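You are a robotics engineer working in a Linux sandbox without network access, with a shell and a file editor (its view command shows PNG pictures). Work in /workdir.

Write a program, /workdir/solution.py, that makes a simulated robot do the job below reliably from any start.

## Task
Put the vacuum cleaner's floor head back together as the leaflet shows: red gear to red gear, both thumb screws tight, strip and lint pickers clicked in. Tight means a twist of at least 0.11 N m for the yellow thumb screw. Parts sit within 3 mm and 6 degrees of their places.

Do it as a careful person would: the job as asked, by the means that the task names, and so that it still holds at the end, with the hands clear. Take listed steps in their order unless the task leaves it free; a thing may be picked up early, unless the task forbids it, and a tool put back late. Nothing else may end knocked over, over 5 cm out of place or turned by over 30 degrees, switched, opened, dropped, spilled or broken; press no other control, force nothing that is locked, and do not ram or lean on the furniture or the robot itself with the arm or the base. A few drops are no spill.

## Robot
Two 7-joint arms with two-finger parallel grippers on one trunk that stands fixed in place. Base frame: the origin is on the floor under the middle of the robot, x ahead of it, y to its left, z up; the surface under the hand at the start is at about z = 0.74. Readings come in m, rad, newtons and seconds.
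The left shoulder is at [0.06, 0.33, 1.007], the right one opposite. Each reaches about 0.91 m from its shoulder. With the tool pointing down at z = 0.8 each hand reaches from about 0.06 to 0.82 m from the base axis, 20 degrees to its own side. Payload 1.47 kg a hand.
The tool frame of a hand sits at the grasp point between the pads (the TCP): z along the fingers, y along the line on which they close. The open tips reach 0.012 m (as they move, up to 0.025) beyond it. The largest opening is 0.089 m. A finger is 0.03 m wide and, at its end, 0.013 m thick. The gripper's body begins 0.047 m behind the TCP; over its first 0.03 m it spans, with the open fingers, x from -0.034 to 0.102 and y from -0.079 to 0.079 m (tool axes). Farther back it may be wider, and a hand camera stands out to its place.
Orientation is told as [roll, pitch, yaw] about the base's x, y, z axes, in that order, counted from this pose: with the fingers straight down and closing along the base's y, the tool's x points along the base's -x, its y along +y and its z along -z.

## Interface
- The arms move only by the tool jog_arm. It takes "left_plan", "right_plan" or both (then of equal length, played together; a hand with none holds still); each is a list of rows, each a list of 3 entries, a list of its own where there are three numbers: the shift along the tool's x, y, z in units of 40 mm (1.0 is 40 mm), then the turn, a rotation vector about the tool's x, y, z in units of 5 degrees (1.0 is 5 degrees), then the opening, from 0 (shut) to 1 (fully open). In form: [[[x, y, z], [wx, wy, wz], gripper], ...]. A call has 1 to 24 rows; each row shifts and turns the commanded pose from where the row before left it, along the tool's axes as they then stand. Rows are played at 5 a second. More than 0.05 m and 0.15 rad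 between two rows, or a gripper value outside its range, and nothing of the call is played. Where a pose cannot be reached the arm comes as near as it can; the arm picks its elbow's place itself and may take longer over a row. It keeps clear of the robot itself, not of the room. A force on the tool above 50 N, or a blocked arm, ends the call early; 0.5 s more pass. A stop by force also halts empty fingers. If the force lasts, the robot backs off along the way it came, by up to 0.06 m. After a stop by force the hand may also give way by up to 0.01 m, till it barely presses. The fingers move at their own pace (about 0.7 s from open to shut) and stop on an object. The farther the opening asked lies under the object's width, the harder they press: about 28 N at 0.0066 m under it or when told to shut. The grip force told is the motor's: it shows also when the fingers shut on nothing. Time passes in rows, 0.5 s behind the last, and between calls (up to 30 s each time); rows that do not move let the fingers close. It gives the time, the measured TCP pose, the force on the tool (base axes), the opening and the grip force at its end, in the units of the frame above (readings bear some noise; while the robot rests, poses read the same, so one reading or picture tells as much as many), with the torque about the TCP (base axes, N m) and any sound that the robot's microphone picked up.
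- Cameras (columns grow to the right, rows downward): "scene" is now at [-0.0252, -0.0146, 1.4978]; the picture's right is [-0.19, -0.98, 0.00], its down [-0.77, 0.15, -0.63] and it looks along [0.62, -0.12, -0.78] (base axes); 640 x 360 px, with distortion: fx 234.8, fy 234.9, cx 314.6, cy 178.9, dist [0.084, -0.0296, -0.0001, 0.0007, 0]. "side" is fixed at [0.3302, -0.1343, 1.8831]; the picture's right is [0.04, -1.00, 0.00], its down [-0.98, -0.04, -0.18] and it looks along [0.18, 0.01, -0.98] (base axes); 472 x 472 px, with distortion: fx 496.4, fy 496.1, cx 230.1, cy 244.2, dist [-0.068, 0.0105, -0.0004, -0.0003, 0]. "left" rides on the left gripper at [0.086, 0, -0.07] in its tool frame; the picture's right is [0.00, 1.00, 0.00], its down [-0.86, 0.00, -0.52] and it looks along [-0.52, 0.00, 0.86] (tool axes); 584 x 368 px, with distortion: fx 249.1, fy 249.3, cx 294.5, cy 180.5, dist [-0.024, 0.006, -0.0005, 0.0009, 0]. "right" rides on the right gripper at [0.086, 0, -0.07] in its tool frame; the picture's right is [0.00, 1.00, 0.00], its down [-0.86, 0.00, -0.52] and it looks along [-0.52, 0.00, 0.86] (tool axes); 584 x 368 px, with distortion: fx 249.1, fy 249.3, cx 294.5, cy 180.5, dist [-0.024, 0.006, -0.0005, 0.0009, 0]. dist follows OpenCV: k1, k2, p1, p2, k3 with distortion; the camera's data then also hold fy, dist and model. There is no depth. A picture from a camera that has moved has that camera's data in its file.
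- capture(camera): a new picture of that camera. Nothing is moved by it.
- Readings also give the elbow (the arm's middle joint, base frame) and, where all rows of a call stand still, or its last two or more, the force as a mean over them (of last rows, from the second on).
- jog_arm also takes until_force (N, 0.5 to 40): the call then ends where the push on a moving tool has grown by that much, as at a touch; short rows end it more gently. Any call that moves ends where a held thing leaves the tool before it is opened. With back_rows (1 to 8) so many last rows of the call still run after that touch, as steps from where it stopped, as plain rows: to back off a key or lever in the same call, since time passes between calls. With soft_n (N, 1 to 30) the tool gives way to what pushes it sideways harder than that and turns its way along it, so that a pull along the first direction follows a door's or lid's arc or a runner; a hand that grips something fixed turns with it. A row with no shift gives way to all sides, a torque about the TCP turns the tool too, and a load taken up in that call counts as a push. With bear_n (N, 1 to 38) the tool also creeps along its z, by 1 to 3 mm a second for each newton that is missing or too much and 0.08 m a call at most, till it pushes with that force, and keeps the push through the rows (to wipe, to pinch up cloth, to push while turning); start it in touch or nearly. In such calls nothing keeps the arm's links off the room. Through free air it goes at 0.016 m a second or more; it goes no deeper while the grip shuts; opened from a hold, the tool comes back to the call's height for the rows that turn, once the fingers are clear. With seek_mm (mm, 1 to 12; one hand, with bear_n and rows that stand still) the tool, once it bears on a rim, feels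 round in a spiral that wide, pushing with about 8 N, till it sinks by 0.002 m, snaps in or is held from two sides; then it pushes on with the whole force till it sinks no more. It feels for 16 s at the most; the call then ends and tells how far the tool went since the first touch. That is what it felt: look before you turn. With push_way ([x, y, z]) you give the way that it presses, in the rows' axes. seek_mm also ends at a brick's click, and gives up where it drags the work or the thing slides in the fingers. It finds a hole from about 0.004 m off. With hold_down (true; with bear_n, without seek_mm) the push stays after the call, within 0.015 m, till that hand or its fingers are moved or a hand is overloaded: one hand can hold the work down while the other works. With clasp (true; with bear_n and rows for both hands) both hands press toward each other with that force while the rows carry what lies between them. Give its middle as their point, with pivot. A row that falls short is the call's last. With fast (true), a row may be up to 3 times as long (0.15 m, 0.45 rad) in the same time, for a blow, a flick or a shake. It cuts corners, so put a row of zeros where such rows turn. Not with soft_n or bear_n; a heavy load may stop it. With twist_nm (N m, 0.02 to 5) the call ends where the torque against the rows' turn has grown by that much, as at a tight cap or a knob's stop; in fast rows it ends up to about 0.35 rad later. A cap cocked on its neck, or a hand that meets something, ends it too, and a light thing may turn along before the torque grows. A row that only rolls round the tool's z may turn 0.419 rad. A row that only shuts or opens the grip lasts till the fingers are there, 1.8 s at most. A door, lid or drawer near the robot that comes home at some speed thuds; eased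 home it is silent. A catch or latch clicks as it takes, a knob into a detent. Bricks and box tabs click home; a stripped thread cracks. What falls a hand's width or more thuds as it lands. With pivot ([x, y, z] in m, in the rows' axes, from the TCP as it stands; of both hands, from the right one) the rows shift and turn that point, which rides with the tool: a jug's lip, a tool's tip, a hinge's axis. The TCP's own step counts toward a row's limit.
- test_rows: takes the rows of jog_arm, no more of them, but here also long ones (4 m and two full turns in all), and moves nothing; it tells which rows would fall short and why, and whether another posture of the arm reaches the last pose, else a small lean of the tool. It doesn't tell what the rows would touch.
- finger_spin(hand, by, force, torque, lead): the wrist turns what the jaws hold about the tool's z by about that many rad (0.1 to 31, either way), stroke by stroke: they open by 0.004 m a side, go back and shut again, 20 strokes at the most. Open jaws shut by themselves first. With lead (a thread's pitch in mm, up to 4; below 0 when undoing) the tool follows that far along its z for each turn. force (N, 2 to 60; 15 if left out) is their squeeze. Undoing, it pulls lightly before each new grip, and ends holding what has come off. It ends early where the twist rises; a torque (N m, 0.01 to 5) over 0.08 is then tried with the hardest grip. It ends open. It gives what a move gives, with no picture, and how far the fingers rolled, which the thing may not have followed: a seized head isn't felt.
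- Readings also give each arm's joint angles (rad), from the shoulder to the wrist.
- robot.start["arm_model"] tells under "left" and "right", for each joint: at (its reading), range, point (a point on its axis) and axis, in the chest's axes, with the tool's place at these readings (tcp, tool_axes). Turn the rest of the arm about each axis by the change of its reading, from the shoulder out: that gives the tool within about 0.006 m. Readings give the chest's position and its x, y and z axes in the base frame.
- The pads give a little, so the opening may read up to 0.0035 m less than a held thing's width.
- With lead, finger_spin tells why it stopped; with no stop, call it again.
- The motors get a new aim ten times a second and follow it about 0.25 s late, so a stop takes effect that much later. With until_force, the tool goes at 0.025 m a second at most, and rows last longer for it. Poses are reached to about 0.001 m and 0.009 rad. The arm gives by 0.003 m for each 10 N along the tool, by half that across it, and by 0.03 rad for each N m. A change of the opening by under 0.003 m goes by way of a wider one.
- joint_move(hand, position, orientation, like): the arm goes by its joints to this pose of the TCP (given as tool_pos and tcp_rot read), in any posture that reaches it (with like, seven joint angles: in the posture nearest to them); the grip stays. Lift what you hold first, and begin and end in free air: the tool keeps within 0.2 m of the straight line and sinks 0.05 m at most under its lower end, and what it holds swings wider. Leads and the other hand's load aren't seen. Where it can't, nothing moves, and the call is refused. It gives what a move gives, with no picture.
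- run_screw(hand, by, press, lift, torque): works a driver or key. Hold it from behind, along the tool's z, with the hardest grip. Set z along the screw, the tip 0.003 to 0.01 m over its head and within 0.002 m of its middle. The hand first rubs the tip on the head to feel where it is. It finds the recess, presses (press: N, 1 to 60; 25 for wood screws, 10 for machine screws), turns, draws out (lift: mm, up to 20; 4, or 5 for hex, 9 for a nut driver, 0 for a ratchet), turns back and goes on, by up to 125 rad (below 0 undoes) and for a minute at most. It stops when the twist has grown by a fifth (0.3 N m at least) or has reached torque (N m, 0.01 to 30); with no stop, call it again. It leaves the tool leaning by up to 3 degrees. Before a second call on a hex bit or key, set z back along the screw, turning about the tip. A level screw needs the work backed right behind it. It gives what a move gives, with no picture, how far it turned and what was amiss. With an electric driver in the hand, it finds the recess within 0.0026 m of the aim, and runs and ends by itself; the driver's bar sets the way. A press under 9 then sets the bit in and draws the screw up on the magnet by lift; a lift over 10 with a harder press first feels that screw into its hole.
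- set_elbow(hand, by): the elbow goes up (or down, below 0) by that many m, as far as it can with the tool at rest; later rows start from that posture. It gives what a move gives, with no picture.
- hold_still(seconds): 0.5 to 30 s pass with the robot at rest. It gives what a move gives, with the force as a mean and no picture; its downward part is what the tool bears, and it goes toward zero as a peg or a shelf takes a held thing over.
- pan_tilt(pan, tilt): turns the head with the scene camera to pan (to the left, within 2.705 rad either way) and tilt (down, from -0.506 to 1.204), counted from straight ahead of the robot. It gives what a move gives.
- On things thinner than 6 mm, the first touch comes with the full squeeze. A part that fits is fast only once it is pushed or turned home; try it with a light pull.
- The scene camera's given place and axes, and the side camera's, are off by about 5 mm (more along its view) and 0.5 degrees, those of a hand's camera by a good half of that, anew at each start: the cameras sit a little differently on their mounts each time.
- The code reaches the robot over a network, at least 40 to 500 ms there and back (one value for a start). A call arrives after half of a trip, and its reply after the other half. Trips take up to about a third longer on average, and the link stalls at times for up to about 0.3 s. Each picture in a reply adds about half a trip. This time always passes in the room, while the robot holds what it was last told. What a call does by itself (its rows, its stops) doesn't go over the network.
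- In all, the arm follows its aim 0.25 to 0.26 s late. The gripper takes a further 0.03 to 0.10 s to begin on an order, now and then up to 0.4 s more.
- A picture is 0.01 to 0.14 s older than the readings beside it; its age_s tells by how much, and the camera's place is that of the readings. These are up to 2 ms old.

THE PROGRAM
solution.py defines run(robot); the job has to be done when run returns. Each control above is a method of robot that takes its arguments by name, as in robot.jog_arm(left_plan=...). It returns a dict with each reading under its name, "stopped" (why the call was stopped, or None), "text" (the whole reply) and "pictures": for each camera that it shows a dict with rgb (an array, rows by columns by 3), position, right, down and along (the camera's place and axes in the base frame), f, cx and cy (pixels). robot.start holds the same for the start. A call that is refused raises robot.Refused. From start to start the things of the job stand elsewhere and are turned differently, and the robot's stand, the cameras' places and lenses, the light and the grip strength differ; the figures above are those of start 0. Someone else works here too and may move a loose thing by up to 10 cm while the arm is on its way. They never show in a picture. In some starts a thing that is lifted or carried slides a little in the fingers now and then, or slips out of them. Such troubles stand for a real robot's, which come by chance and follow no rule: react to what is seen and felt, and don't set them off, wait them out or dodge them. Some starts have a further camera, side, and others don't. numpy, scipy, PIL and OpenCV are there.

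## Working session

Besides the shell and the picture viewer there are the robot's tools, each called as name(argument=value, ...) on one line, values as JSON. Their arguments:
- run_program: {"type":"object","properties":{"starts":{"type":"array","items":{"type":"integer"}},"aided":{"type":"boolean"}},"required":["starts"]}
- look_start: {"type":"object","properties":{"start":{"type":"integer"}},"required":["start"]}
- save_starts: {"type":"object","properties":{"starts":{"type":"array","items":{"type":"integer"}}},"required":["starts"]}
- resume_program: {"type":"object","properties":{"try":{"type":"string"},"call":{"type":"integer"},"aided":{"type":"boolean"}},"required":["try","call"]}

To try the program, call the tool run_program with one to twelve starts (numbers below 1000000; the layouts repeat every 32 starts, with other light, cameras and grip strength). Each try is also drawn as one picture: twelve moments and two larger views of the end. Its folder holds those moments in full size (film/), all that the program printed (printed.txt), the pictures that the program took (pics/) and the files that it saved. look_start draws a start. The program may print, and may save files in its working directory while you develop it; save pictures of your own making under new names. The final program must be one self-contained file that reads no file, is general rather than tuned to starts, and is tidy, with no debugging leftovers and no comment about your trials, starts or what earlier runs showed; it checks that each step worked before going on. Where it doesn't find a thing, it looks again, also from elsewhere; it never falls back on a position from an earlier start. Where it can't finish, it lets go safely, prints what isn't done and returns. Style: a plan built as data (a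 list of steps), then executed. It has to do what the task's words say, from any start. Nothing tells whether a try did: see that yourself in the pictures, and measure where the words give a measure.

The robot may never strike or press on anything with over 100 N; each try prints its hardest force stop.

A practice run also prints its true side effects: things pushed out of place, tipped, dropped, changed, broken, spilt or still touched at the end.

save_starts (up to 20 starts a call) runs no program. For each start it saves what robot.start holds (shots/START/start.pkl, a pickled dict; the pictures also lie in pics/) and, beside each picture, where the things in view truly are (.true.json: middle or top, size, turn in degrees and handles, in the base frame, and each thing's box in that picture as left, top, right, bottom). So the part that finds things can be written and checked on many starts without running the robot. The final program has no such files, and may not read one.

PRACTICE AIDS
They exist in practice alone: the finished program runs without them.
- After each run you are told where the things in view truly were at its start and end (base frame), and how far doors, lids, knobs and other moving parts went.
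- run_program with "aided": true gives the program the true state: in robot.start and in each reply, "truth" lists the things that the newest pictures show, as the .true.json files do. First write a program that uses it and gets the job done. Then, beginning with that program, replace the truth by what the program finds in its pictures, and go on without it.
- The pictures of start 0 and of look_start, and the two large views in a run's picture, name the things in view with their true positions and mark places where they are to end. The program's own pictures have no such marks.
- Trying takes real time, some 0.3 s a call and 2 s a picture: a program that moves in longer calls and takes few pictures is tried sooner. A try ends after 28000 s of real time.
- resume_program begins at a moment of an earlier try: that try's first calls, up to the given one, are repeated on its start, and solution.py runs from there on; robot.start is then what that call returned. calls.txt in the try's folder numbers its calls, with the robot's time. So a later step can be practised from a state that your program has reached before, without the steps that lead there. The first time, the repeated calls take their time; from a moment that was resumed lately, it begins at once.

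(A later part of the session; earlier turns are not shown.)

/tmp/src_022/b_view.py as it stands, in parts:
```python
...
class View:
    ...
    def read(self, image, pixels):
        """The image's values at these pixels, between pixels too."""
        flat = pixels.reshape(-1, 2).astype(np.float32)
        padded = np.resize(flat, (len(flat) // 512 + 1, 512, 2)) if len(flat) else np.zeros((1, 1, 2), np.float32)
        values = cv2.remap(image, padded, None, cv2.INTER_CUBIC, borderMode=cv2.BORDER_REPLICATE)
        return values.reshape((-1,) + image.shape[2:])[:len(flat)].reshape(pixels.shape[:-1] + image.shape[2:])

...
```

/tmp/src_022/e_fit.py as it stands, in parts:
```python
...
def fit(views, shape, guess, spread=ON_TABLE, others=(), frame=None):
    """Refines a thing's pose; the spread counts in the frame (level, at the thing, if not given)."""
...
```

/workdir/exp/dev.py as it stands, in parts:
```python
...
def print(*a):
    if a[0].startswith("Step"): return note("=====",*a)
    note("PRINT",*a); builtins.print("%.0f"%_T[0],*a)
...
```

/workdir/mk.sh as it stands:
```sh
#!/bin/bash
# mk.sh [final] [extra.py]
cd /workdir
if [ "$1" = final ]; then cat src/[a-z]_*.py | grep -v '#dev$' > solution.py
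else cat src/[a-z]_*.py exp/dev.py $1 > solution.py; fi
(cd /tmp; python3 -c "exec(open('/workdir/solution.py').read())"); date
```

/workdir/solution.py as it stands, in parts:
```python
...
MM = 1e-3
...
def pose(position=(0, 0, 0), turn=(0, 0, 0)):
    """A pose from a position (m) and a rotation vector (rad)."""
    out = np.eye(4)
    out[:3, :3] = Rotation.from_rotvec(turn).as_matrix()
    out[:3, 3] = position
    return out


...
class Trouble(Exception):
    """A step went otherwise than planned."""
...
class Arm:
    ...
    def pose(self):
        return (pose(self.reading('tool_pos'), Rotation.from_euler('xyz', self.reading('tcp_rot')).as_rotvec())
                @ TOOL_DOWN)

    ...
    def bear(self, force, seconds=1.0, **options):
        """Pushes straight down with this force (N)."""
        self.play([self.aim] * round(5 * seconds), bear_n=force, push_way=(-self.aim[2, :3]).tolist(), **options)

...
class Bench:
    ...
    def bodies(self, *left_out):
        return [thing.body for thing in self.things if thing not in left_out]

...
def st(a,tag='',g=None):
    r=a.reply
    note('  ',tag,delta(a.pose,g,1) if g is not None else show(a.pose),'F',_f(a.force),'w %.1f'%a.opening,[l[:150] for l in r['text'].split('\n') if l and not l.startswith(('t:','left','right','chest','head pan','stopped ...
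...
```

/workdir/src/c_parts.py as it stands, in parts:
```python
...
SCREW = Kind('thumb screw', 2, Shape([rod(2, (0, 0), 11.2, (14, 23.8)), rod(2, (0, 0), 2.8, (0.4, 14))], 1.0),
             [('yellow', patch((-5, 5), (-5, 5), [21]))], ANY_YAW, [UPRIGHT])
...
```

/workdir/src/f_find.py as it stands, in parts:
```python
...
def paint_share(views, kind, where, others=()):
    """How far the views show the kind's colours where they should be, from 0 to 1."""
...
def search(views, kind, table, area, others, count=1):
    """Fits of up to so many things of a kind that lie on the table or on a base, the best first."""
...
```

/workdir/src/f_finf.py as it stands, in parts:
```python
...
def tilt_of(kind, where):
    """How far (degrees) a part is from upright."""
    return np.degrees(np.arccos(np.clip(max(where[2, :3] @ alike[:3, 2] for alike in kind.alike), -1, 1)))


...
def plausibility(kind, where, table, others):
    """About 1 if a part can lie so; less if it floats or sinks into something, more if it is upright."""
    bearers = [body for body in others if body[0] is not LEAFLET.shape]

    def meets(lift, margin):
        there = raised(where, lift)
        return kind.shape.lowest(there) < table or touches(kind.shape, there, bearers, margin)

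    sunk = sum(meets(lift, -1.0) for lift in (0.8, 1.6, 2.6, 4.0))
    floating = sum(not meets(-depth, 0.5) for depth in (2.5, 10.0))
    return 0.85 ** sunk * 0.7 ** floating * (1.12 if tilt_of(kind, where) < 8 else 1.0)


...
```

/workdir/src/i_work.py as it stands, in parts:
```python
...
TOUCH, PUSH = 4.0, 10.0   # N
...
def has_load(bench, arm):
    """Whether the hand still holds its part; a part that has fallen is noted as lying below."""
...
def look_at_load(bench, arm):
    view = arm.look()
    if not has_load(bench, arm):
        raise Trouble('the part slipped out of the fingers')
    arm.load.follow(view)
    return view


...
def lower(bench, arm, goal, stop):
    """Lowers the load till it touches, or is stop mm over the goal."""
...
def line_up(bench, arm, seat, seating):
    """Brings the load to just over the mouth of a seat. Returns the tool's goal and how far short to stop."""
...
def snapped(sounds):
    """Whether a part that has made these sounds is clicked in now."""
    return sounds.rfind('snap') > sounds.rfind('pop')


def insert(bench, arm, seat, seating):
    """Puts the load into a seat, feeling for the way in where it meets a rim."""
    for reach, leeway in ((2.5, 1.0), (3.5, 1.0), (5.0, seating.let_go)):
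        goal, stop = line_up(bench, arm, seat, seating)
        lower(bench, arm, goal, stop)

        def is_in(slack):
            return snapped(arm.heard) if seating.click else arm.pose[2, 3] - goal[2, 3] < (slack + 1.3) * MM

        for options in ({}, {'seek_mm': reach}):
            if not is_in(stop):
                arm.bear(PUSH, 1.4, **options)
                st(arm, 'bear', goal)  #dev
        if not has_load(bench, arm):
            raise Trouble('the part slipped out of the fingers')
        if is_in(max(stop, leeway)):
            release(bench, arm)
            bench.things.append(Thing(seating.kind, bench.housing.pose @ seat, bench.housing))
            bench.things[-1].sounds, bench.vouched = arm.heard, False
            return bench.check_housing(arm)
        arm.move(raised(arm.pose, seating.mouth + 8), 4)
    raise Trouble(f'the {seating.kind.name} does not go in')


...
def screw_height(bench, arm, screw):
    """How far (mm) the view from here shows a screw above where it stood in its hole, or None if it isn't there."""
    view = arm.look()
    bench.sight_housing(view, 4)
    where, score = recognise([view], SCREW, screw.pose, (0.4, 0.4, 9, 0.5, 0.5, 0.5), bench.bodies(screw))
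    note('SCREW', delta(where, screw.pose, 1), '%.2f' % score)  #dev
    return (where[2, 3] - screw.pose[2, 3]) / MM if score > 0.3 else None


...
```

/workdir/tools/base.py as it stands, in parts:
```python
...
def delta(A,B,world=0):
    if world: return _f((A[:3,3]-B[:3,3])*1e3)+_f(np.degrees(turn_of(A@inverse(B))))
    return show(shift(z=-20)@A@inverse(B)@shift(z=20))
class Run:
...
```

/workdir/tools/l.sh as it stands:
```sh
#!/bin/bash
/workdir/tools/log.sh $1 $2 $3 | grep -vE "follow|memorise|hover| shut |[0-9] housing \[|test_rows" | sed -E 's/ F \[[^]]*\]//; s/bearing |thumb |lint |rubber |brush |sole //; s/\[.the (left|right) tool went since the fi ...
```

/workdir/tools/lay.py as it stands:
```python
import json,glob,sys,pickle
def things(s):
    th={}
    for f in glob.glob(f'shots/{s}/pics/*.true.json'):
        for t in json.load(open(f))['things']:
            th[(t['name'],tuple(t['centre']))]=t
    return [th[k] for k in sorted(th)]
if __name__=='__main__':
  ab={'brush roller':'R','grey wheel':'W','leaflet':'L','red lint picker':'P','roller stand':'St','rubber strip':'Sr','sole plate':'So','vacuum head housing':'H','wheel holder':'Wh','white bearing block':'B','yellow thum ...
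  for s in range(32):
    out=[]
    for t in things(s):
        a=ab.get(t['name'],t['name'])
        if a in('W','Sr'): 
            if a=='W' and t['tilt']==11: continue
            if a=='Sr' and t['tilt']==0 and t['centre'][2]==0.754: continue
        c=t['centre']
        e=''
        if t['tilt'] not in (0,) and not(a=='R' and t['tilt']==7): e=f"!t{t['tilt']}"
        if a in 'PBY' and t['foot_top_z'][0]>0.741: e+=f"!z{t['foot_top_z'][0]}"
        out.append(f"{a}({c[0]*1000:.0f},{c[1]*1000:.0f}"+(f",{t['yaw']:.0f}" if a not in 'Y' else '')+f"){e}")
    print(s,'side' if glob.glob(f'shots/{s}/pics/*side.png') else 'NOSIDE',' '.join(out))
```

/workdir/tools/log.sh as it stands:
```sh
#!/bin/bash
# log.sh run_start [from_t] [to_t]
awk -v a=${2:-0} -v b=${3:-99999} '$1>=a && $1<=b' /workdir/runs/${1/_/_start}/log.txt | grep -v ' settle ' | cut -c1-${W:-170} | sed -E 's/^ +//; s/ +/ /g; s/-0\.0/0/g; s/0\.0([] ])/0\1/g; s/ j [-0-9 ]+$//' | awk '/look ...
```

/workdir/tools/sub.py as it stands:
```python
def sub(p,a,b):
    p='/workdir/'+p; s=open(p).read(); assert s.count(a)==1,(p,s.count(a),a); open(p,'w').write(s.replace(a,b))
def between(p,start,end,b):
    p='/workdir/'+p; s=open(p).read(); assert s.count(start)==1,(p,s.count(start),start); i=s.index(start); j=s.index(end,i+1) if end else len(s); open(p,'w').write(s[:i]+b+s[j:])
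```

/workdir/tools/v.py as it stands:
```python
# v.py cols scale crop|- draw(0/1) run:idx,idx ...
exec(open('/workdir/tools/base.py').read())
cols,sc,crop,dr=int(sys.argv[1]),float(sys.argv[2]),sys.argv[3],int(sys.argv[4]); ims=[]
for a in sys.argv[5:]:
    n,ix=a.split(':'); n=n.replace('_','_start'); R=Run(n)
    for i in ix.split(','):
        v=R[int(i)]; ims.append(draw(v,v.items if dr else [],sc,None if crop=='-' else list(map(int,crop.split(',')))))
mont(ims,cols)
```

```bash
cd /workdir; cp solution.py /tmp/sol_024.py; tools/log.sh 024_48 640 1530 | grep -vE "test_rows|settle" | sed -E 's/bearing |thumb |lint |rubber |brush |sole //; s/\[.the (left|right) tool went since the first touch://' | cut -c1-140 | awk '$1<900 || $1>1090 || /^#/' | head -150
```

```text
677.0 spun [-0.7 0.6 -1.9][0.9 0.1 -2.8] F [0 0 -0.1] w 32.5 ['fingers rolled: 12.601', 'strokes: 6'] 
#60l 679.3 housing [-0.6 1.3 0][0 0 0] 0.51
679.3 SCREW [0 0 -3.1][-0.1 0 0] 0.71
728.4 spun [-1.0 0.3 -1.9][-0.4 0.4 -1.9] F [-0.1 0.1 0] w 32.6 ['fingers rolled: 12.601', 'strokes: 6'] 
#61l 730.8 housing [-0.7 1.1 0][0 0 0.3] 0.53
730.8 SCREW [0 -0.1 -4.8][0.1 0 0] 0.71
746.9 spun [0.5 0.6 0.2][-0.1 -0.3 -8.8] F [0.1 0 0.1] w 32.7 ['fingers rolled: 0.035', 'strokes: 2', 'stopped: the twist at the wrist rose 
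#62l 749.3 housing [-0.1 0.7 0][0 0 -0.2] 0.53
749.3 SCREW [0.1 -0.2 -5.0][0.2 0.1 0] 0.64
761.7 spun [0.2 0.1 -1.0][0 0.1 -1.6] F [0.1 0.1 -0.1] w 32.5 ['fingers rolled: 0.017', 'strokes: 2', 'stopped: the twist at the wrist rose 
#63l 764.1 housing [-0.3 -0.1 0][0 0 0] 0.55
764.1 SCREW [0.1 -0.1 -5.1][0.1 0 0] 0.65
#64r 776.5 housing [0.1 -1.3 0][0 0 -0.1] 0.61
776.5 SCREW [-0.1 -0.3 0.8][0.2 0 0] 0.74
819.0 spun [-0.4 -0.8 -1.7][0.5 1.1 177.4] F [0.1 -0.2 0] w 32.6 ['fingers rolled: 12.601', 'strokes: 5'] 
#65r 821.4 housing [-1.1 1.3 0][0 0 -0.2] 0.68
821.4 SCREW [-0.3 -0.2 -0.9][0.1 -0.2 0] 0.28
823.6 PRINT a screw is not in its hole
#66r 833.7 housing [-0.2 -0.4 0][0 0 0] 0.73
#67r #68r #69r #70r 857.0 inspect screw [524.4 -222.4 786.0][0 0 0]
857.0 doubt screw [522.9 -223.3 767.7][-0.4 0 -165.8] 0.42
857.0 admit screw [522.9 -223.3 767.7][-0.4 0 -165.8] 0.42
857.0 FELT screw [0] ''
#71r 868.9 housing [0.3 0.1 0][0 0 0] 0.66
868.9 SCREW [-0.3 0.1 -1.4][0 -0.1 0] 0.80
#72r 922.0 housing [-1.0 -0.3 0][0 0 -0.3] 0.61
#73r 977.9 housing [-1.5 -0.2 0][0 0 -0.4] 0.62
#74r 993.4 housing [-0.3 0 0][0 0 -0.1] 0.58
#75r 1008.2 housing [-0.4 0.1 0][0 0 -0.2] 0.59
#76r 1015.3 confirm roller stand [0.3 -0.3 0][0 0 0.3] 0.69 (wide 0.69)
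#77r 1024.4 memorise [0.2 0 0.4][0 1.4 -0.1]
#78r 1031.9 follow [-0.2 0 2.2][0 0.9 0] score 0.82 gain 0.00 of 0.76
#79r 1035.6 follow [0.7 0.2 0.2][-0.1 0.6 0] score 0.68 gain 00 of 0.61
#80r 1046.2 housing [0.1 -0.1 0][0 0 -0.1] 0.54
#81r 1067.7 housing [-0.3 0 0][0 0 0.2] 0.58
#82r 1073.3 confirm picker [-0.1 0.4 0][0 0 0.5] 0.60 (wide 0.60)
#83r 1081.4 memorise [1.1 0.2 -0.7][0 2.3 -0.2]
#84r 1089.2 follow [-1.5 -0.1 1.3][0 -1.9 0] score 0.69 gain 0.06 of 0.65
#85r 1092.8 follow [4.5 0.1 -0.8][0 0.1 0] score 0.65 gain -0.29 of 0.35
1092.8 housing [0.2 -0.1 0][0 0 -0.3] 0.67
1096.5 hover [0 -0.7 7.7][0.2 0 0.1] F [0.5 0 -0.7] w 11.9 
1098.4 heard: snap
1098.4 touch [-0.2 0.2 0.2][0.1 0 0.1] F [1.1 0.5 -2.1] w 11.9 ['heard: snap'] STOP
#86r 1102.4 housing [-0.4 0 0][0 0 0.1] 0.60
1110.6 press [0.3 0.5 0.1][0 0.1 0] F [-4.4 -2.2 9.6] w 0.1 
1112.3 FELT picker [0.1] 'heard: snap'
#87r 1113.3 housing [0 0 0][0 0 -0.1] 0.66
1113.3 TAKE picker left cost 1.1 lean 0 w 12 [522.4 170.1 740][0 0 60]
#88l 1128.7 confirm picker [0.5 0.2 0][0 0 0.6] 0.66 (wide 0.66)
1136.7 bad grip [0.2 -0.4 -0.5][-0.2 0.2 0.2] F [0.2 0.3 -0.1] w 0 
1139.4 PRINT the fingers did not get the picker
#89r 1149.9 housing [0.3 0.1 0][0 0 -0.1] 0.68
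#90l #91l #92l #93l 1177.1 inspect picker [542.8 242.5 752.0][0 0 60]
1177.1 admit picker [543.7 243.1 739.6][0 0 -113.8] 0.75
1177.1 TAKE picker left cost 0.1 lean 0 w 12 [543.7 243.1 739.6][0 0 -113.8]
#94l 1199.0 confirm picker [-0.2 -0.9 0][0 0 -0.1] 0.71 (wide 0.71)
1204.4 shut [0 0.4 -0.6][0 0.1 0] F [-0.1 0.2 -0.2] w 11.9 
#95l 1205.4 memorise [-0.2 0 -0.2][0 2.1 -0.1]
1207.3 carry lean 0 stop 0.0
#96l 1216.7 follow [0.4 0 -0.5][0 0.4 0] score 0.71 gain 00 of 0.80
1216.7 housing [0.2 -0.9 0][0 0 0] 0.66
#97l 1220.5 follow [0.6 -0.1 -0.7][-0.1 0.2 -0.1] score 0.71 gain 04 of 0.80
1220.5 housing [-0.1 -1.1 0][0 0 0] 0.58
1221.7 hover [0 0 8.9][0 0 -0.2] F [0.5 0.2 -0.1] w 11.9 
1223.5 touch [0.1 0.5 1.9][0 0 -0.1] F [-1.3 0.4 -0.8] w 11.9 STOP
1225.5 bear [1.0 -0.7 -0.1][-0.1 -0.1 -0.1] F [-2.3 3.9 8.4] w 11.9 
1242.3 bear [-0.2 2.2 0][-0.2 0.2 0.5] F [-0.3 0.2 8.0] w 11.9  [001, 0.003, 0]'] 
1243.8 carry lean 0 stop 0.0
#98l 1246.5 follow [1.6 -0.1 -2.5][0 -3.5 0] score 0.66 gain 03 of 0.72
1246.5 housing [1.5 7.5 0][0 0 0.2] 0.62
#99l 1250 follow [2.3 -0.1 -3.6][-0.1 -2.2 0] score 0.75 gain -0.19 of 0.62
1250 housing [0.2 -0.2 0][0 0 0] 0.68
1251.3 hover [-0.3 0 7.2][0.1 0.1 0.1] F [0.4 -0.3 -0.5] w 11.9 
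1252.9 touch [0.2 -0.2 -0.1][0 0 0.2] F [-0.4 -0.6 2.3] w 11.9 
1255.0 bear [0.3 0 -0.2][0 0.1 0.2] F [-3.4 2.2 9.2] w 11.9 
1271.8 bear [1.6 -0.5 -0.1][-0.1 0.1 0.3] F [-0.1 0.1 8.1] w 11.9  [0.0013, 0005, 0]'] 
1273.3 carry lean 0 stop 0.0
#100l 1275.9 follow [0.6 0 -0.5][0 0.7 -0.1] score 0.70 gain 0.02 of 0.78
1275.9 housing [1.4 -0.1 0][0 0 0] 0.66
#101l 1279.6 follow [2.1 -0.1 -3.3][-0.1 -1.9 0.1] score 0.72 gain 08 of 0.65
1279.6 housing [-0.2 0 0][0 0 0] 0.66
1280.8 hover [0 0.1 7.4][-0.1 -0.3 -0.2] F [0.2 0.7 0.1] w 11.9 
1283.0 touch [0.4 -0.2 0][-0.1 -0.2 -0.2] F [0.2 -1.0 1.0] w 11.9 STOP
1285.1 bear [0.8 -0.6 -0.2][-0.1 -0.2 -0.2] F [-3.5 3.1 9.2] w 11.9 
1301.9 bear [7.0 -0.7 -0.1][0.2 -0.2 0.3] F [-0.3 0.1 8.1] w 11.9  [0.0065, 0001, 0.0001]'] 
1303.4 PRINT the picker does not go in
1303.4 carry lean 0 stop 0.0
#102l 1308.0 follow [1.9 0 -1.7][-0.1 1.0 0] score 0.69 gain 0.01 of 0.78
1315.2 hover [-0.7 -0.4 13.9][0.3 -0.1 0] F [0 0.8 -0.5] w 11.9 
1317.8 touch [-0.4 -0.1 -0.1][0.3 -0.1 0] F [0.2 0.6 -0.4] w 11.9 STOP
#103r 1335.7 housing [5.3 1.5 0][0 0 -0.7] 0.65
1335.7 TAKE picker left cost 0.5 lean 0 w 12 [570.1 -28.3 740][0 0 101.4]
#104l 1347.5 confirm picker [-0.3 1.0 0][0 0 0.3] 0.65 (wide 0.64)
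1352.9 shut [-0.4 -0.4 -0.5][0 0.1 0.2] F [0.1 0.3 0.1] w 12.0 
#105l 1353.9 memorise [-0.6 0.1 -0.4][0 2.8 0]
1355.9 carry lean 0 stop 0.0
#106l 1360.9 follow [1.5 -0.1 -1.0][-0.1 -1.0 -0.1] score 0.69 gain -0.22 of 0.61
1360.9 housing [-0.1 0.4 0][0 0 -0.2] 0.64
#107l 1364.4 follow [0.1 0 -0.2][0 -1.9 -0.1] score 0.69 gain 06 of 0.75
1364.4 housing [0.2 -0.1 0][0 0 0.1] 0.58
1367.5 hover [-0.1 -0.2 8.0][0 0 0] F [0 0 0.6] w 12.0 
1369.5 touch [0.1 -0.5 -0.1][0 0 0] F [-0.2 -0.2 0.6] w 12.0 STOP
1371.6 bear [0.4 -0.7 -0.3][0 0 0] F [-3.6 3.5 9.3] w 12.0 
1388.4 bear [0.6 3.1 -0.3][-0.6 -0.2 -0.2] F [-0.3 -0.2 8.0] w 12.0  [0.0001, 0.0037, 0.0002]'] 
1390.6 carry lean 0 stop 0.0
#108l 1394.0 follow [1.6 -0.1 -1.0][0 -1.0 -0.1] score 0.69 gain -0.25 of 0.59
1394.0 housing [0.8 6.2 0][0 0 0.4] 0.58
#109l 1397.6 follow [-0.4 0.1 0.7][-0.1 -1.1 -0.1] score 0.66 gain 09 of 0.67
1397.6 housing [0 -0.3 0][0 0 0] 0.60
1399.7 hover [0 0.2 7.0][0.5 0.1 -0.1] F [-0.4 0.1 0.4] w 12.0 
1401.3 touch [0.5 -0.2 -0.2][0 0 -0.1] F [-0.4 -0.4 2.9] w 12.0 
1403.3 bear [0.5 -0.2 -0.3][0 0 -0.2] F [-3.5 1.8 9.3] w 12.0 
1420.2 bear [0.4 0.2 -0.2][-0.1 -0.1 -0.9] F [-0.3 0 7.9] w 12.0  [0001, 0.0004, 0.0001]'] 
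1421.7 carry lean 0 stop 0.0
#110l 1424.3 follow [1.7 -0.1 -1.1][0 -0.9 -0.1] score 0.68 gain -0.26 of 0.60
1424.3 housing [0.3 4.1 0][0 0 -0.3] 0.60
#111l 1427.9 follow [2.0 -0.1 -1.5][0 -0.4 -0.2] score 0.68 gain -0.19 of 0.61
1427.9 housing [-0.1 -0.2 0][0 0 0] 0.59
1431.6 hover [0.3 -0.5 8.8][-0.2 0 0] F [-0.9 -0.3 -0.1] w 12.0 
1433.5 touch [0.7 0.1 -0.2][-0.1 0 0] F [-1.4 0.7 2.9] w 12.0 
1435.5 bear [0.8 0.1 -0.3][-0.1 0 0] F [-3.7 3.3 9.0] w 12.0 
1452.4 bear [7.3 -0.3 -0.2][0 -0.1 0.2] F [-0.4 0 8.1] w 12.0  [0.0065, 0003, 0.0001]'] 
1453.8 PRINT the picker does not go in
1453.8 carry lean 0 stop 0.0
#112l 1458.2 follow [1.1 0 -0.6][0.1 -1.2 -0.1] score 0.73 gain -0.16 of 0.72
1462.9 hover [0 -0.3 14.5][-0.1 -0.1 0.1] F [0.2 -0.4 0] w 12.0 
1465.6 touch [0.3 -0.5 -0.4][-0.1 -0.1 0.1] F [-0.5 -0.4 -0.3] w 12.0 STOP
#113r 1480.5 housing [5.4 0.7 0][0 0 -0.6] 0.64
1480.5 TAKE picker left cost 0.5 lean 0 w 12 [576.5 -16.8 740][0 0 100.8]
#114l 1490.6 confirm picker [0.4 -0.1 0][0 0 0.2] 0.67 (wide 0.67)
1497.0 shut [0.1 0.1 0.3][-0.2 0 0] F [-0.3 -0.2 0] w 11.9 
#115l 1498.1 memorise [-0.3 0.1 0.5][0 1.1 -0.1]
1500 carry lean 0 stop 0.0
#116l 1505.1 follow [1.0 0 -1.0][-0.1 1.0 -0.1] score 0.71 gain 03 of 0.82
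1505.1 housing [-0.4 0.3 0][0 0 0] 0.62
#117l 1508.7 follow [1.5 -0.1 -1.8][0 1.0 -0.1] score 0.68 gain 09 of 0.75
1508.7 housing [0 -0.3 0][0 0 0.1] 0.63
1510.7 hover [-0.3 0.2 7.9][0 0 -0.1] F [-0.7 0.2 0.3] w 11.9 
1512.3 heard: snap
1512.3 touch [0.2 0.3 0][0 0 -0.1] F [-1.1 1.9 2.1] w 11.9 ['heard: snap'] 
#118l 1517.1 housing [-0.1 0.2 0][0 0 0] 0.62
1525.4 press [0.7 -0.3 -0.1][0 -0.3 -0.1] F [-3.0 3.1 8.7] w 0 
1527.0 FELT picker [-0.1] 'heard: snap'
#119l 1528.1 housing [0.4 -0.4 0][0 0 -0.2] 0.65
1528.1 PRINT The floor head is together.
```

```bash
cd /workdir && python3 tools/v.py 3 3 210,110,380,260 0 024_48:85,95,97,99,107,117; grep -n "" runs/024_start48/calls.txt | sed -n '1,3p' | cut -c1-200; grep -c "" runs/024_start48/calls.txt
```

```text
1:1 0.2 s test_rows
2:2 2.7 s jog_arm
3:3 4.4 s joint_move
857
```

View /workdir/view/a.png

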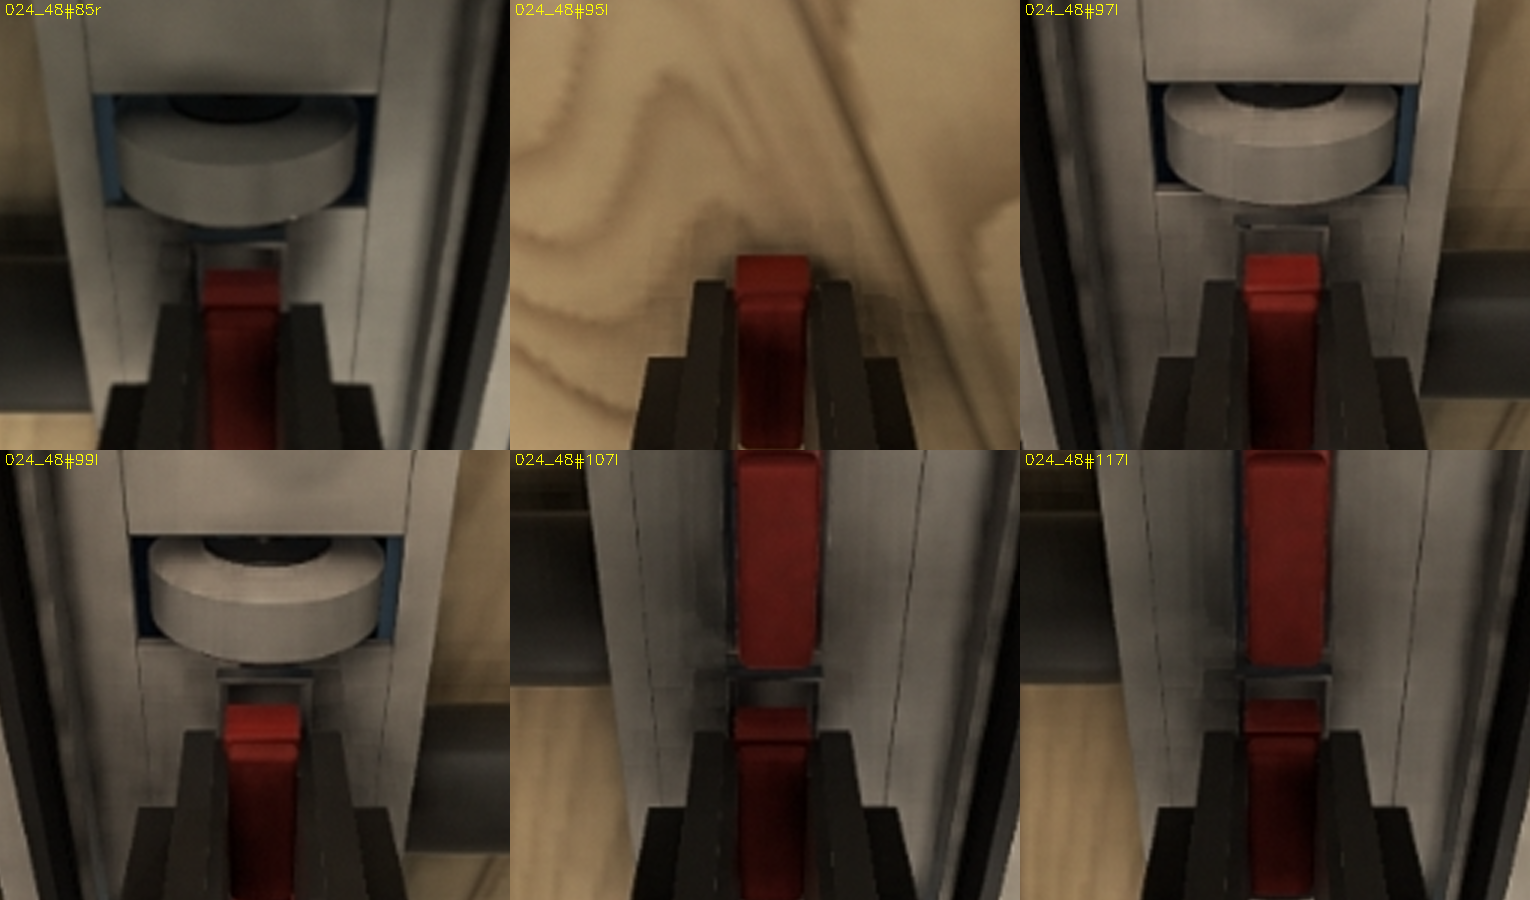

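```bash
cd /workdir && cat > /tmp/pk.py <<'EOF'
import glob,re,sys
kind=sys.argv[1]
for f in sorted(glob.glob('/workdir/runs/02[0-9]_*/log.txt')):
    on=False; hz=740; out=''
    for l in open(f):
        m=re.search(r'mount.*H \[\S+ \S+ (\S+)\]',l)
        if m: hz=float(m.group(1))
        if ' TAKE ' in l:
            on=kind in l
            if on:
                if out: print(out)
                m=re.search(r'(left|right) cost \S+ lean (\d+) w (\d+)',l); out=f"{f[14:-8].replace('start','')} {m.group(1)[0]} L{m.group(2)} w{m.group(3)}"
        if not on: continue
        m=re.search(r' (shut|touch|bear|press) \[(\S+) (\S+) (\S+)\].* F \[\S+ \S+ (\S+)\]',l)
        if m:
            z=float(m.group(4))+(0 if m.group(1)=='shut' else hz-740)
            out+=f" {m.group(1)[0]}{z:.1f}"+('*' if 'snap' in l else '')+('P' if 'pop' in l else '')
        m=re.search(r'memorise.*\]\[\S+ (\S+) ',l)
        if m: out+=f' ({m.group(1)})'
    if out: print(out)
EOF
python3 /tmp/pk.py picker | paste - - | column -t -s$'\t' | cut -c1-200
```

```text
bash: column: command not found
```

```bash
cd /workdir && python3 /tmp/pk.py picker | grep w12 | sed 's/ L0 w12//; s/^0//' | paste - - | cut -c1-200
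```

```text
20_0 r s-0.5 (1.6) t0.2* p-0.0	20_0 l s-0.3 (1.8) t-0.1* p0.1
20_12 r s0.5 (1.4) t-0.2* p-0.1	20_12 l s-0.5 (1.7) t-0.0* p0.2
20_9 r s0.6 (2.1) t2.1 b-0.0* p-0.0	20_9 r s-0.5 (-1.1) t0.3* p-0.0
22_18 r s0.3 (1.9) t-0.2* p0.0	22_18 r s-0.5 (2.1) t-0.3* p0.2
22_39 l s0.5 (2.4) t2.2 b-0.2* p-0.1	22_39 l s-0.8 (-3.3) t4.1 b3.8 b0.5 t3.8 b2.4 b0.2 t3.9 b3.1 b0.2 t0.3
22_39 l s-0.1 (-0.7) t2.4 b-0.0* p0.1	22_45 r s-0.1 (-1.7) t-0.0* p-0.0
22_45 l L10 w12 s1.0 (0.1)	22_45 l L10 w12 s0.3 (1.7) t-0.5* p0.2
23_24 l s0.2 (1.8)	23_24 l s0.0 (1.6)
23_24 r s-0.1 (2.6) (2.6) t0.3* p-0.1	23_24 l s0.2 (1.3) t-0.5* p0.1
23_3 r s-0.6 (1.5)	23_3 r s0.3 (1.7)
23_3 r s0.6 (1.8) t1.5 b-0.5* p0.0	23_3 r s0.1 (1.7) t-0.5* p0.0
24_33 r s1.1 (2.2) t1.8 b-0.7* p0.0	24_33 r s-0.2 (2.4) t0.1* p0.1
24_38 r s0.0 (1.5) t-0.2* p0.1	24_38 l L10 w12 s-0.5 (1.4) t0.2* p0.2
24_40 l s0.4 (-0.7) t-0.2* p-0.1	24_40 r s-0.1 (0.3) t-0.1* p-0.1
24_42 l s0.6 (2.1) t-0.1* p0.2	24_42 l L10 w12 s0.2 (0.5) t-0.1* p0.0
24_43 r s-0.1 (1.5) t2.1 b0.1* p0.0	24_43 r s0.8 (2.2) t0.1* p-0.1
24_48 r s0.5 (2.3) t0.2* p0.1	24_48 l
24_48 l s-0.6 (2.1) t1.9 b-0.1 b0.0 t-0.1 b-0.2 b-0.1 t0.0 b-0.2 b-0.1 t-0.1	24_48 l s-0.5 (2.8) t-0.1 b-0.3 b-0.3 t-0.2 b-0.3 b-0.2 t-0.2 b-0.3 b-0.2 t-0.4
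24_48 l s0.3 (1.1) t0.0* p-0.1	24_52 l
24_52 l s0.9 (-0.9) t0.3 b-0.9* p0.1	24_52 l s-0.1 (1.3) t-0.2* p-0.1
24_54 r s-0.5 (2.4) t0.0* p-0.1	24_54 l s0.5 (1.9) t0.4* p0.0
```

```bash
cd /workdir && python3 tools/v.py 3 2.2 170,60,410,260 1 024_48:64,65,68,69,70,71; cat > /tmp/ts.py <<'EOF'
exec(open('/workdir/tools/base.py').read())
R=Run('024_start48')
for i in (64,65,71):
    v=R[i]; t=min([t for t in v.things if t.kind is SCREW],key=lambda t:np.linalg.norm(t.centre-v.tool[:3,3])); o=[x.body for x in v.things if x is not t]
    for sp in ((0.4,0.4,9,.5,.5,.5),(1.5,1.5,9,.5,.5,.5)):
        f=fit([v],SCREW.shape,t.pose,sp,o); print(i,delta(f.pose,t.pose,1),'%.2f paint %.2f'%(f.score,paint_share([v],SCREW,f.pose,o)))
EOF
python3 /tmp/ts.py; grep -h " SCREW " runs/02[2-4]*/log.txt | awk '{print $NF}' | sort -n | head -12 | tr '\n' ' '
```

```text
64 [-0.5 -0.4 2.2][0.3 -0.2 0.0] 0.61 paint 1.00
64 [0.0 -2.3 0.1][0.2 0.1 0.0] 0.78 paint 1.00
65 [-1.0 -0.2 0.3][0.0 -0.6 -0.0] 0.69 paint 0.38
65 [-1.6 0.5 -0.5][-0.0 -0.2 0.0] 0.75 paint 0.41
71 [-0.1 0.1 -1.4][-0.1 0.0 0.0] 0.80 paint 1.00
71 [-0.0 0.5 -1.8][-0.0 0.1 0.0] 0.81 paint 1.00
0.28 0.32 0.38 0.41 0.47 0.47 0.49 0.51 0.53 0.54 0.54 0.55 
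```

View /workdir/view/a.png

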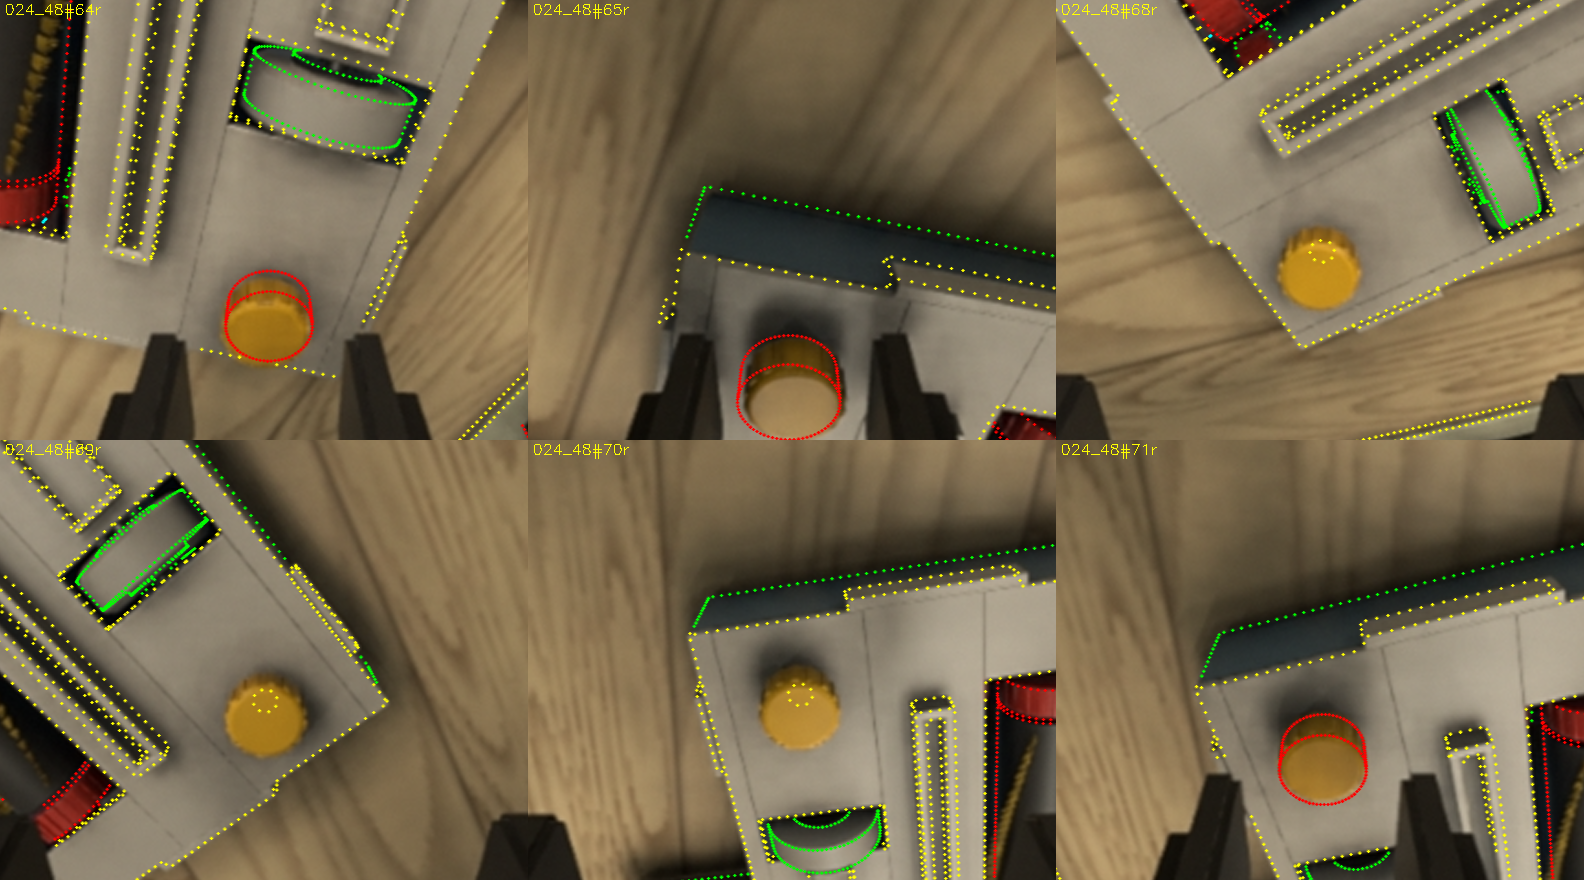

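```bash
cd /workdir && cat > /tmp/p.py <<'EOF'
exec(open('/workdir/tools/sub.py').read())
sub('src/i_work.py','''(0.4, 0.4, 9, 0.5, 0.5, 0.5), bench.bodies(screw))''','''(0.4, 0.4, 9, 0.5, 0.5, 0.5), bench.bodies(screw), tint=0.5)''')
between('src/i_work.py','''    for reach, leeway in ((2.5, 1.0)''','''        if not has_load(bench, arm):
            raise Trouble('the part slipped out of the fingers')
        if is_in''','''    for reach, leeway in ((2.5, 1.0), (3.5, 1.0), (5.0, np.inf)):
        goal, stop = line_up(bench, arm, seat, seating)
        lower(bench, arm, goal, stop)

        def is_in(slack):
            return snapped(arm.heard) or arm.pose[2, 3] - goal[2, 3] < (slack + 1.3) * MM

        if not (snapped(arm.heard) if seating.click else is_in(stop)):
            arm.bear(PUSH, 1.4)
            st(arm, 'bear', goal)  #dev
        if not is_in(stop):
            arm.bear(PUSH, 1.4, seek_mm=reach)
            st(arm, 'bear', goal)  #dev
''')
sub('src/i_work.py','''        if is_in(max(stop, leeway)):''','''        if is_in(max(stop, min(leeway, seating.let_go))):''')
sub('src/f_finf.py','''    sunk = sum(meets(lift, -1.0) for lift in (0.8, 1.6, 2.6, 4.0))
    floating = sum(not meets(-depth, 0.5) for depth in (2.5, 10.0))
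    return 0.85 ** sunk * 0.7 ** floating * (1.12 if tilt_of(kind, where) < 8 else 1.0)
''','''    upright = tilt_of(kind, where) < 8
    may_be_in_hole = upright and kind is SCREW
    sunk = 0 if may_be_in_hole else sum(meets(lift, -1.0) for lift in (0.8, 1.6, 2.6, 4.0))
    floating = sum(not meets(-depth, 0.5) for depth in (2.5, 10.0))
    return 0.85 ** sunk * 0.7 ** floating * (1.12 if upright else 1.0)
''')
EOF
python3 /tmp/p.py; ./mk.sh final;  awk 'length>120' solution.py; ./mk.sh; grep -h -A1 -E " (touch|bear) " runs/024*/log.txt | grep -c "went since"; for s in 38 54 40 43 52 33 42; do echo == $s; tools/l.sh 024_$s 0 2000 | grep -E "PRINT|FELT|DROP|doubt|inspect|NO SWING|mount" | grep -v "doubt screw.*nest" | sed -E 's/^[#0-9rl ]* ([0-9.]+ )/\1/' | awk '/FELT/{printf "%s%s%s ",substr($3,1,2),$4,($5~/\]/?","$5:""); next} /mount/{printf "m%s ",$NF; next} {printf "\n   %s\n",$0}'; echo; done | grep -v '^$' | cut -c1-170
```

```text
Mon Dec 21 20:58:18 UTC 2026
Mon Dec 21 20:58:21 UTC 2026
11
== 38
m0.69 m0.72 
   154.5 doubt screw [525.5 -175.4 740][0 0 0] 0.00
   178.8 doubt screw [774.5 -86.2 740][0 0 0] 0.02
   186.1 doubt screw [380.9 -281.7 740][0 0 0] 0.00
   197.4 doubt screw [566.4 -66.3 740][0 0 0] 0.00
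   213.7 doubt screw [537.9 -256.5 740][0 0 0] 0.00
   220.4 doubt screw [661.8 -515.4 740][0 0 0] 0.00
   228.7 doubt screw [298.7 -515.8 740][0 0 0] 0.00
   239.5 doubt screw [519.2 437.1 740][0 0 0] 0.00
   245.4 doubt screw [676.8 431.6 740][0 0 0] 0.00
   252.0 doubt screw [304.9 416.6 740][0 0 0] 0.00
   260.7 doubt screw [672.5 -642.9 740][0 0 0] 0.00
   267.0 doubt screw [768.1 -577.0 740][0 0 0] 0.00
   273.3 doubt screw [451.3 -680.4 740][0 0 0] 0.00
   307.7 inspect screw [559.3 35.2 754.0][0 0 0]
bl[-0.9] bl[-0.7] ro[-1.1,-1.2] wh[-0.8] wh[-0.6] pl[0.1,0.2] sc[0] sc[0] st[0,0] pi[0.1] pi[0.2] 
   1534.5 PRINT The floor head is together.
== 54
m0.73 m0.72 bl[-0.7] bl[-0.7] ro[-1.4,-1.2] wh[-0.8] wh[-0.8] pl[0.2,0.1] sc[0] sc[0] st[0.1,0.2] pi[-0.1] pi[0] 
   1343.6 PRINT The floor head is together.
== 40
m0.72 m0.67 bl[-0.8] bl[-0.9] ro[-1.2,-1.3] wh[-0.8] wh[-0.8] pl[0,0] sc[0] sc[0] st[0.1,0.1] pi[-0.1] pi[-0.1] 
   1249.4 PRINT The floor head is together.
== 43
   39.9 doubt housing [524.1 -196.1 740][0 0 -94.7] 0.40
m0.75 m0.73 bl[-0.6] bl[-0.8] ro[-1.4,-1.2] wh[-0.7] wh[-0.5] pl[0.2,0.3] sc[0] sc[0] st[0.2,-0.2] pi[0] pi[-0.1] 
   1176.3 PRINT The floor head is together.
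== 52
m0.76 m0.74 bl[-0.7] bl[-0.8] ro[-1.4,-0.9] wh[-0.6] wh[-0.6] pl[0.1,0.1] sc[0] sc[0] st[0,-0.2] 
   1060.8 PRINT the fingers did not get the picker
   1101.1 inspect picker [605.2 214.9 752.0][0 0 60]
pi[0.1] pi[-0.1] 
   1215.8 PRINT The floor head is together.
== 33
   23.8 doubt leaflet [635.1 -142.2 740][48.5 -47.8 -79.5] 0.31
m0.67 m0.73 bl[-0.9] bl[-0.8] ro[-1.4,-1.1] wh[-0.4] wh[-1.0] 
   465.2 PRINT the plate is not where it was
   503.0 inspect plate [418.7 -565.9 752.0][0 0 30]
pl[0.3,0.3] sc[0] sc[0] st[0,0] pi[0] pi[0.1] 
   1225.7 PRINT The floor head is together.
== 42
m0.64 m0.66 bl[-0.8] bl[-0.8] ro[-1.4,-1.2] wh[-0.8] wh[-0.7] pl[0.2,0] sc[0] sc[0] st[0.2,0.2] pi[0.2] pi[0] 
   1120.4 PRINT The floor head is together.
```

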